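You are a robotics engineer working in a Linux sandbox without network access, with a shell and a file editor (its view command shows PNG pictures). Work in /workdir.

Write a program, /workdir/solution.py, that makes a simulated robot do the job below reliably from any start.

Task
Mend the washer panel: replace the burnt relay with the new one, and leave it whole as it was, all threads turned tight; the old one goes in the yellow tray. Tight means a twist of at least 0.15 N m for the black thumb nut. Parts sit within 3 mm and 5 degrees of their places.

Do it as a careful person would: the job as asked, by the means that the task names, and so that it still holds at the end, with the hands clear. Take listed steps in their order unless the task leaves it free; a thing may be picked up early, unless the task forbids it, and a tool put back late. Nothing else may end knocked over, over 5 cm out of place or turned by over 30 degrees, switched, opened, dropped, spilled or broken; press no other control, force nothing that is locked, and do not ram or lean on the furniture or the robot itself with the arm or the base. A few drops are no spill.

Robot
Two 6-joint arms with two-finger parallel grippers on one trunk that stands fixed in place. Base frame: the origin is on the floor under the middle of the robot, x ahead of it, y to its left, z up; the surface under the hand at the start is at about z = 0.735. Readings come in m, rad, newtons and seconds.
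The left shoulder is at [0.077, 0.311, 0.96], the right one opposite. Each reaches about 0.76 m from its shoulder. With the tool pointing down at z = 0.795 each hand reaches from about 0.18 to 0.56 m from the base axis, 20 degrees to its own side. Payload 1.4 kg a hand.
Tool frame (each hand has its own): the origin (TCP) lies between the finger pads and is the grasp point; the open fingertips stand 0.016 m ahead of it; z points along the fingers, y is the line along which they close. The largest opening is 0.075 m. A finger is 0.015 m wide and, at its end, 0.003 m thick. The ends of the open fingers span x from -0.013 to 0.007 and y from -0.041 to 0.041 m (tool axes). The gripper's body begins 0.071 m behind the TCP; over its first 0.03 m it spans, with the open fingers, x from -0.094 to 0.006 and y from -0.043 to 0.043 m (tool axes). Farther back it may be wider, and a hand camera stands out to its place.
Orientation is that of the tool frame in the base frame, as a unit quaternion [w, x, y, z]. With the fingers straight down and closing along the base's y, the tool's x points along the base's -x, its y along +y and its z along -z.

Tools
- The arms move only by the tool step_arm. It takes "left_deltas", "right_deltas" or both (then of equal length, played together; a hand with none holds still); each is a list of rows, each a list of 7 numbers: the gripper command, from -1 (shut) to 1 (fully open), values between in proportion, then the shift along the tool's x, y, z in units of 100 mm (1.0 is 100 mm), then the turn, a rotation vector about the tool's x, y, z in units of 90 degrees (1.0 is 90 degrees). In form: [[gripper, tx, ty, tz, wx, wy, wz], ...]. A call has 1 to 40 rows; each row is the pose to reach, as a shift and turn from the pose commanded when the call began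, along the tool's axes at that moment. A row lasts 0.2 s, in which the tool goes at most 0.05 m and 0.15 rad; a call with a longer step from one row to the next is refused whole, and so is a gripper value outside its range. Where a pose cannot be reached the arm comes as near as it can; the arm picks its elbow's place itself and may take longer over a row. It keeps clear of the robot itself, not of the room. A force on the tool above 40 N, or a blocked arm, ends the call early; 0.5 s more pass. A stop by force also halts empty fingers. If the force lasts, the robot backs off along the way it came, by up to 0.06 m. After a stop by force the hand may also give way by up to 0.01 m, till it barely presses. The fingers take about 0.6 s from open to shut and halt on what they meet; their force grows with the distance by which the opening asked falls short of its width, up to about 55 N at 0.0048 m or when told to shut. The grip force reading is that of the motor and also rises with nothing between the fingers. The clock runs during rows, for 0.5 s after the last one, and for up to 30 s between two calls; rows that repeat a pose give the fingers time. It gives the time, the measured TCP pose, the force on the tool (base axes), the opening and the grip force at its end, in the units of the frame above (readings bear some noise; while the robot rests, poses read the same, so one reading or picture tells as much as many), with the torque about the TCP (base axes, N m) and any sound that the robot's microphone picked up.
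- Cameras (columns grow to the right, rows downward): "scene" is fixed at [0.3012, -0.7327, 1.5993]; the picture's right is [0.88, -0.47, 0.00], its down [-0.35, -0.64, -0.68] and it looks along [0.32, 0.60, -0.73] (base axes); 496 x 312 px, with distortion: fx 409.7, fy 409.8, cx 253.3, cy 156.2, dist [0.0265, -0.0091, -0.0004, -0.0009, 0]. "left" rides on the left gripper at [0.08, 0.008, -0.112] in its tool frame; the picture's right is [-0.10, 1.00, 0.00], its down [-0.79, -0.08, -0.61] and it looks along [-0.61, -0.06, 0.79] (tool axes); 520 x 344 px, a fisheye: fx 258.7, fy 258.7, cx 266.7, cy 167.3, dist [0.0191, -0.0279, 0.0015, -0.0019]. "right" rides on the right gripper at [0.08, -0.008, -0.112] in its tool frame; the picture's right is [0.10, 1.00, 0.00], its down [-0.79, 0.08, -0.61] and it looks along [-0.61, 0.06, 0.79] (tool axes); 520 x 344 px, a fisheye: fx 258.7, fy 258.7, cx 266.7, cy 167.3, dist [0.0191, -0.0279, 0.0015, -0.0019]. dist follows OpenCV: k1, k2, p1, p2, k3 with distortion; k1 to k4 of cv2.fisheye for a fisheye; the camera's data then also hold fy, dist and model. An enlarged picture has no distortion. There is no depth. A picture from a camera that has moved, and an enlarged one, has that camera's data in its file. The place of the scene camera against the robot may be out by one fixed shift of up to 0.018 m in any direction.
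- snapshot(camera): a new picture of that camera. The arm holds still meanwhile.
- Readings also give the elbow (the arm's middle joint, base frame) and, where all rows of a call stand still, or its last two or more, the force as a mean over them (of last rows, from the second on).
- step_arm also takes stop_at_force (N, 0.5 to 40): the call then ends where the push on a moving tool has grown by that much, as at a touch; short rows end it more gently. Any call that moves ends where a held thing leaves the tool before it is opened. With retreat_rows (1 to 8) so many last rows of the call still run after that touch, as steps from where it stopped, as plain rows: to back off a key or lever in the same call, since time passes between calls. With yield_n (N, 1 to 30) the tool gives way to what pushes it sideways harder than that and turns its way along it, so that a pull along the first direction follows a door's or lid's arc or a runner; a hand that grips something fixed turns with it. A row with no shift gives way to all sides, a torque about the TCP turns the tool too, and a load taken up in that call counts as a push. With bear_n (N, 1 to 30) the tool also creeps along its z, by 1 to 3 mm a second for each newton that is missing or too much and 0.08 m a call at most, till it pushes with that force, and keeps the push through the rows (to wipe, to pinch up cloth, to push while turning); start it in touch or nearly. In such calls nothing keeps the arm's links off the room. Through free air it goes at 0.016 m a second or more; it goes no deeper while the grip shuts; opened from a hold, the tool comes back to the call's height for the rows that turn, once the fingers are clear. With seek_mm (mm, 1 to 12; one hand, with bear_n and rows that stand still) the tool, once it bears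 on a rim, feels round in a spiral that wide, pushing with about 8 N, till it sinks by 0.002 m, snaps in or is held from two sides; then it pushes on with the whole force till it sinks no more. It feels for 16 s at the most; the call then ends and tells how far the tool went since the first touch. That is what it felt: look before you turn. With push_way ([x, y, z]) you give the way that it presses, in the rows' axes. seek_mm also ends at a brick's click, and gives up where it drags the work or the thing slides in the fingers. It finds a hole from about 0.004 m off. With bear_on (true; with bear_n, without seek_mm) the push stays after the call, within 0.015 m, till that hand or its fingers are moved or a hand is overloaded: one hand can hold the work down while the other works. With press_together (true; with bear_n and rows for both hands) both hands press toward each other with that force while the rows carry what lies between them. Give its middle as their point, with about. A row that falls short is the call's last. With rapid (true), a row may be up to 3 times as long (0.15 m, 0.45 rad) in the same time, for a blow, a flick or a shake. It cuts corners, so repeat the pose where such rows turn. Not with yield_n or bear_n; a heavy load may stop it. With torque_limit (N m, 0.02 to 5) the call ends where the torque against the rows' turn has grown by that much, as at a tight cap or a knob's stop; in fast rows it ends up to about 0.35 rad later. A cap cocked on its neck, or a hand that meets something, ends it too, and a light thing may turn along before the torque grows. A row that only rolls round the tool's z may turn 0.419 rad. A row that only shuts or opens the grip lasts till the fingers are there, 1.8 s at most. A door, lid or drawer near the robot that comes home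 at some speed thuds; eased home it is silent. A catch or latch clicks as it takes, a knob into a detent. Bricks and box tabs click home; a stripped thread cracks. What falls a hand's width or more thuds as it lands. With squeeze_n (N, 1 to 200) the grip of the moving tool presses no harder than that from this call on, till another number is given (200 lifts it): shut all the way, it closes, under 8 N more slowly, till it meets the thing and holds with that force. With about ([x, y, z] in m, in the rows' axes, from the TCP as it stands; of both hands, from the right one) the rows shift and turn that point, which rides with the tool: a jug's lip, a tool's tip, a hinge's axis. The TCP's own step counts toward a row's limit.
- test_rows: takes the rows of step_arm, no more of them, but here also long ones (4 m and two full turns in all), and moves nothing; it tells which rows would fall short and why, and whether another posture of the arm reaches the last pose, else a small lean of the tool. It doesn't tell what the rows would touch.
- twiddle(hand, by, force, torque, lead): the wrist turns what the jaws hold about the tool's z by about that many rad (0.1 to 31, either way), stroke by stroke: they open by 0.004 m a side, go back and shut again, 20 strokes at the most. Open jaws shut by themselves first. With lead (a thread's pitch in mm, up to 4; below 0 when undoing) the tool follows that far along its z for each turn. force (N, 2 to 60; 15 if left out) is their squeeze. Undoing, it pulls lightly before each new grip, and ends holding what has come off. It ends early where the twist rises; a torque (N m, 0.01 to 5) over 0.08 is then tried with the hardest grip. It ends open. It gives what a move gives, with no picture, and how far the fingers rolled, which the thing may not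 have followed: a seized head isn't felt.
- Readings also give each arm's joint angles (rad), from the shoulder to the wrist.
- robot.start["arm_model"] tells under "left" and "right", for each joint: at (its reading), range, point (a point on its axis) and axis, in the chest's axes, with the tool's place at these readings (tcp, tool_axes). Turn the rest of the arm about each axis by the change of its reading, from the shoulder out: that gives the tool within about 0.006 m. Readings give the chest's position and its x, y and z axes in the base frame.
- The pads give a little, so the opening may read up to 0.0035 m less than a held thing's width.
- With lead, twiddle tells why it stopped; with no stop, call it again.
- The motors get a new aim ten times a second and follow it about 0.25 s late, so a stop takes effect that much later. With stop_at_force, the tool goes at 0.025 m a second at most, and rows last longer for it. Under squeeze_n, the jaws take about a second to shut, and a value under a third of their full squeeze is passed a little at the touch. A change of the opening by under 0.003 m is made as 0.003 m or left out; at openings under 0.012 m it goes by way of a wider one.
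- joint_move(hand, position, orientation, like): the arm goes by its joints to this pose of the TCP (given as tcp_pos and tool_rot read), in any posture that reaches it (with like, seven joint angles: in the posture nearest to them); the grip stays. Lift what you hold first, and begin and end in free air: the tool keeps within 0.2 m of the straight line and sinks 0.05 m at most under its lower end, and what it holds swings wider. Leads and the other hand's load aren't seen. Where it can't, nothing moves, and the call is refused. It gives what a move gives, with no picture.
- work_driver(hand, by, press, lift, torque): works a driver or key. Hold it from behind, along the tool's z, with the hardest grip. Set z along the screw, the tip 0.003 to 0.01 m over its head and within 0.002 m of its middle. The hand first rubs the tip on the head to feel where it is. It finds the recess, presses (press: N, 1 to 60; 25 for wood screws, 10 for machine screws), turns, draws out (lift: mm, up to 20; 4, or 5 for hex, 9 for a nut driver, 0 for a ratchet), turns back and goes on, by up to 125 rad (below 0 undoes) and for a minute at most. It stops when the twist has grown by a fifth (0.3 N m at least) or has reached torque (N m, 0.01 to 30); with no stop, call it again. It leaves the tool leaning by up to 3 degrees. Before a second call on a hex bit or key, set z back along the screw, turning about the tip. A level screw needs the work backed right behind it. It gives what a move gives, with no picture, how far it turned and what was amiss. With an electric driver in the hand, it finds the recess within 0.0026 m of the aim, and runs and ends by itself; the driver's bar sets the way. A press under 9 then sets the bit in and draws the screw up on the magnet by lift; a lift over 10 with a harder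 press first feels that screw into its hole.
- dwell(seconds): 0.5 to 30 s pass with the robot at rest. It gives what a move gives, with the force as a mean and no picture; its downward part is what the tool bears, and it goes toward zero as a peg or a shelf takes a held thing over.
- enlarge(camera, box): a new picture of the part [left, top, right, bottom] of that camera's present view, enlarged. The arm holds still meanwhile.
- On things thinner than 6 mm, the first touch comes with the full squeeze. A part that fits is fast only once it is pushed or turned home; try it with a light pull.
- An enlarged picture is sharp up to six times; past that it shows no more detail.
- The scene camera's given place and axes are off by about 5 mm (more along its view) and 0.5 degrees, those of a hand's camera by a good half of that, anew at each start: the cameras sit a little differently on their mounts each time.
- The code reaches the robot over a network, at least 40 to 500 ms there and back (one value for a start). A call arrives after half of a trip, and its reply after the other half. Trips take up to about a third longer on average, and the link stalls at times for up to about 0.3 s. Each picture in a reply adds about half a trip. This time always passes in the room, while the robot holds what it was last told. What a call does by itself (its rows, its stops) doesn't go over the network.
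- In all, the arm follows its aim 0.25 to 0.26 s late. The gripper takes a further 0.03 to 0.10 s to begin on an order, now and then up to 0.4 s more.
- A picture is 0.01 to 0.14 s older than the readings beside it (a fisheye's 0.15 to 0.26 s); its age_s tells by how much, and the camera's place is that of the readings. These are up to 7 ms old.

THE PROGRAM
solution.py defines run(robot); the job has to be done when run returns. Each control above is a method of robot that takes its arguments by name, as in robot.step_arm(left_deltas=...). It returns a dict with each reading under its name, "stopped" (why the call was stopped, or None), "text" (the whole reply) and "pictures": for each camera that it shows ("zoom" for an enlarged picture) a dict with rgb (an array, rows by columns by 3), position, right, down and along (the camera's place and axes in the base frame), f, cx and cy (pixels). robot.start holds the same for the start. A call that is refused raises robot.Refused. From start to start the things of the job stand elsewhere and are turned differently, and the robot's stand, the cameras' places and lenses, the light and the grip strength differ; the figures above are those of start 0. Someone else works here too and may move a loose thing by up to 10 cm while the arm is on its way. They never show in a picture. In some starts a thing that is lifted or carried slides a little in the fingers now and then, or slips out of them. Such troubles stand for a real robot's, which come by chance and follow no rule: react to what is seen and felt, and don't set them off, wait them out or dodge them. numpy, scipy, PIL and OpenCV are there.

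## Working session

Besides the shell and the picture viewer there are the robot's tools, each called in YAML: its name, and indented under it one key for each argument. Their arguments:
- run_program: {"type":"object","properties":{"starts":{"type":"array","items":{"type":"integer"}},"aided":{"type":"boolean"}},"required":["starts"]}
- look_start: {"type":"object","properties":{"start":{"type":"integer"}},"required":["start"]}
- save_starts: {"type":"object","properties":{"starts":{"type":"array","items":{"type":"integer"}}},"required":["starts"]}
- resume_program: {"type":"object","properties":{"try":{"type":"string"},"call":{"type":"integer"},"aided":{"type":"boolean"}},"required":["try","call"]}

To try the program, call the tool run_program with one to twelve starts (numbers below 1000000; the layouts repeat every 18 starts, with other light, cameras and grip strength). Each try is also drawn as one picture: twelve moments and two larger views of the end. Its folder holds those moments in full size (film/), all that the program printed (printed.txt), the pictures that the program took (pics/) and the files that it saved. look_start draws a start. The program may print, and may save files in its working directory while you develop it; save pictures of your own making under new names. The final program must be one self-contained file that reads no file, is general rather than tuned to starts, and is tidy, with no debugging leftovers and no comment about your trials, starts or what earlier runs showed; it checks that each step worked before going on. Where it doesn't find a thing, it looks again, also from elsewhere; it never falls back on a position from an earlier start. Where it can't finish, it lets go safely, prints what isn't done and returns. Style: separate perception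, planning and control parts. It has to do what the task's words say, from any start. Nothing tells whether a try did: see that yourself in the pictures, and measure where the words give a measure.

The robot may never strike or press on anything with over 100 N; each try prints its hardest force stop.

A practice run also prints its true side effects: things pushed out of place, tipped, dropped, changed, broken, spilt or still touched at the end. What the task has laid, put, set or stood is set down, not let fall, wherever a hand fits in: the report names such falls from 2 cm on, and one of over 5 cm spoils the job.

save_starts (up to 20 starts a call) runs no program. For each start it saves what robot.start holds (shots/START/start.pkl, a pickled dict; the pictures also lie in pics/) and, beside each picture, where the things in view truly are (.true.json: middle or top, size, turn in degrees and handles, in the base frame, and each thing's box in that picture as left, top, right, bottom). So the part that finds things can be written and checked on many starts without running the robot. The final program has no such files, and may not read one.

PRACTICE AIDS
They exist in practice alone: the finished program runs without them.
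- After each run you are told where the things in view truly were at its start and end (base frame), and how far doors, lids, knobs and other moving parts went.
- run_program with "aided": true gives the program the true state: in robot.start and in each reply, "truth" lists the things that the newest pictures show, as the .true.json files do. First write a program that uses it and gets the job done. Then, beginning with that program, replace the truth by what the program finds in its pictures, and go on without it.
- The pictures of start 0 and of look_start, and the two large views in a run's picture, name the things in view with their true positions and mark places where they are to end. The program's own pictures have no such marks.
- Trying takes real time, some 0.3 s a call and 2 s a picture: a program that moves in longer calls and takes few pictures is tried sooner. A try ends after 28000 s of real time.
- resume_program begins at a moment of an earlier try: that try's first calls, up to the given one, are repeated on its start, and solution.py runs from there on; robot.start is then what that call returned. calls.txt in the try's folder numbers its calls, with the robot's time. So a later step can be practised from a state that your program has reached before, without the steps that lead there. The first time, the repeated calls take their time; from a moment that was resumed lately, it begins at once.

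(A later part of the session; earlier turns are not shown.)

View /tmp/end.png

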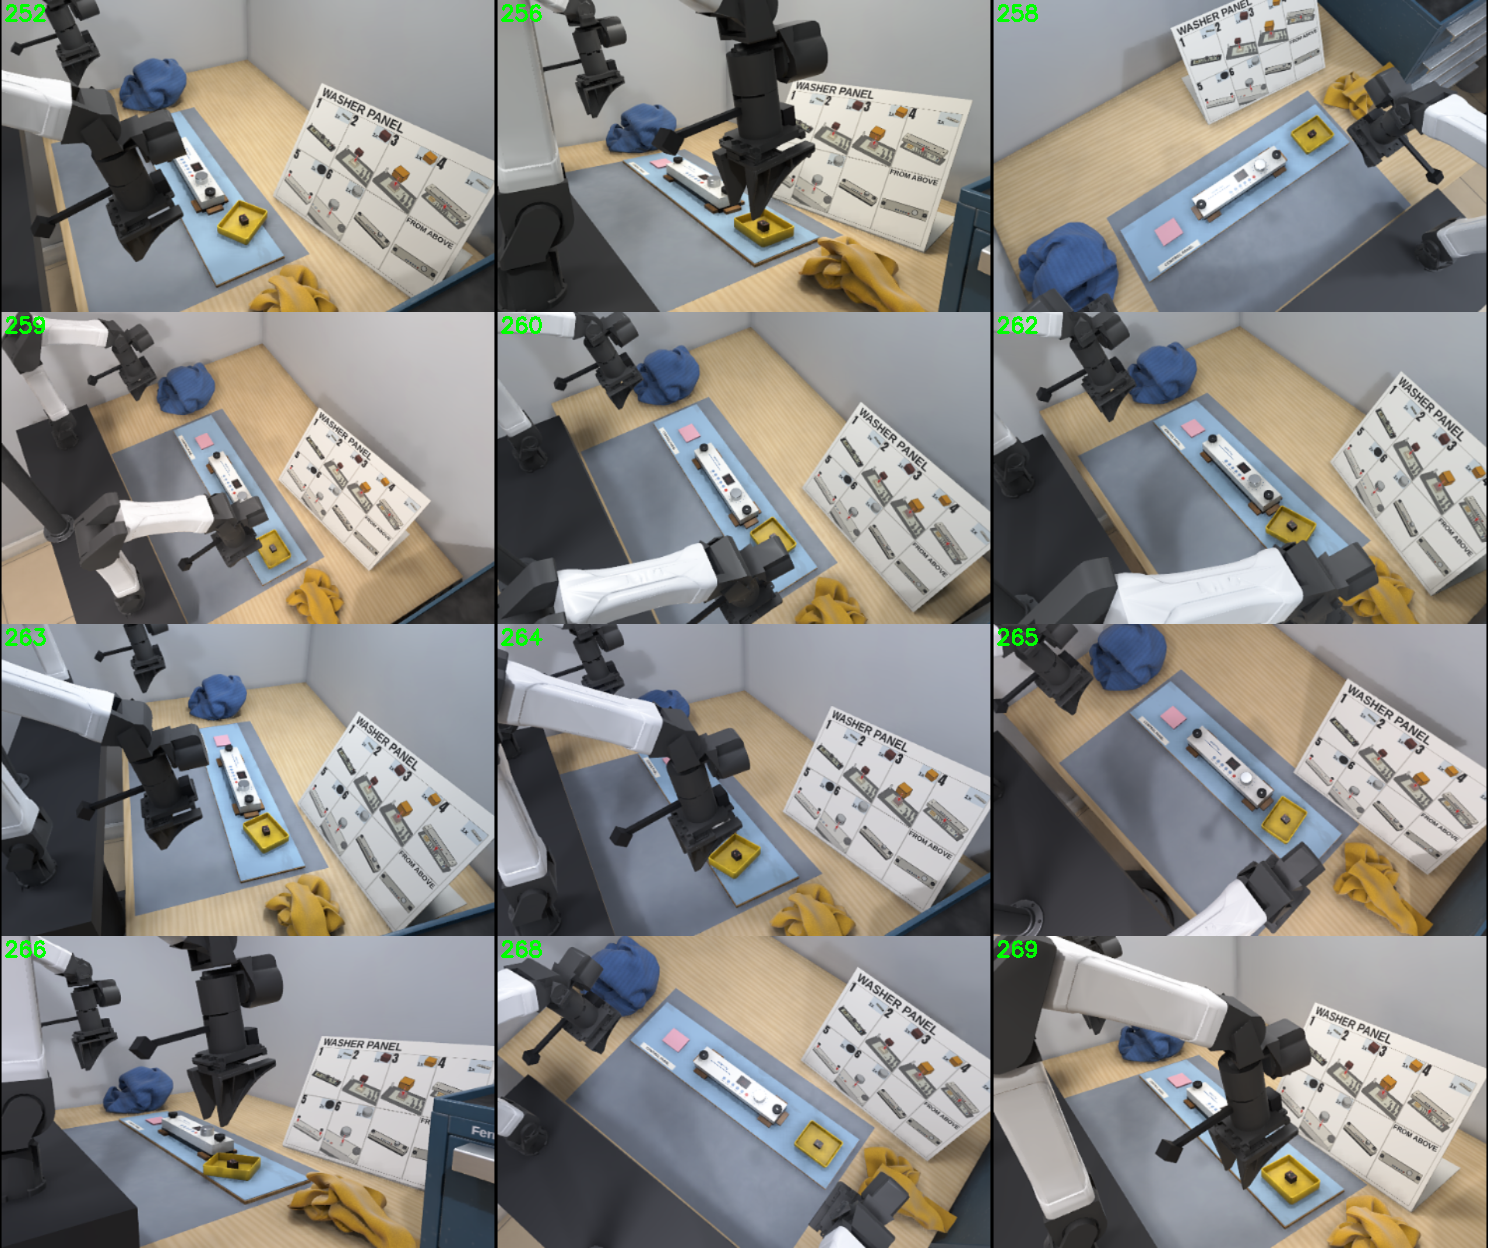

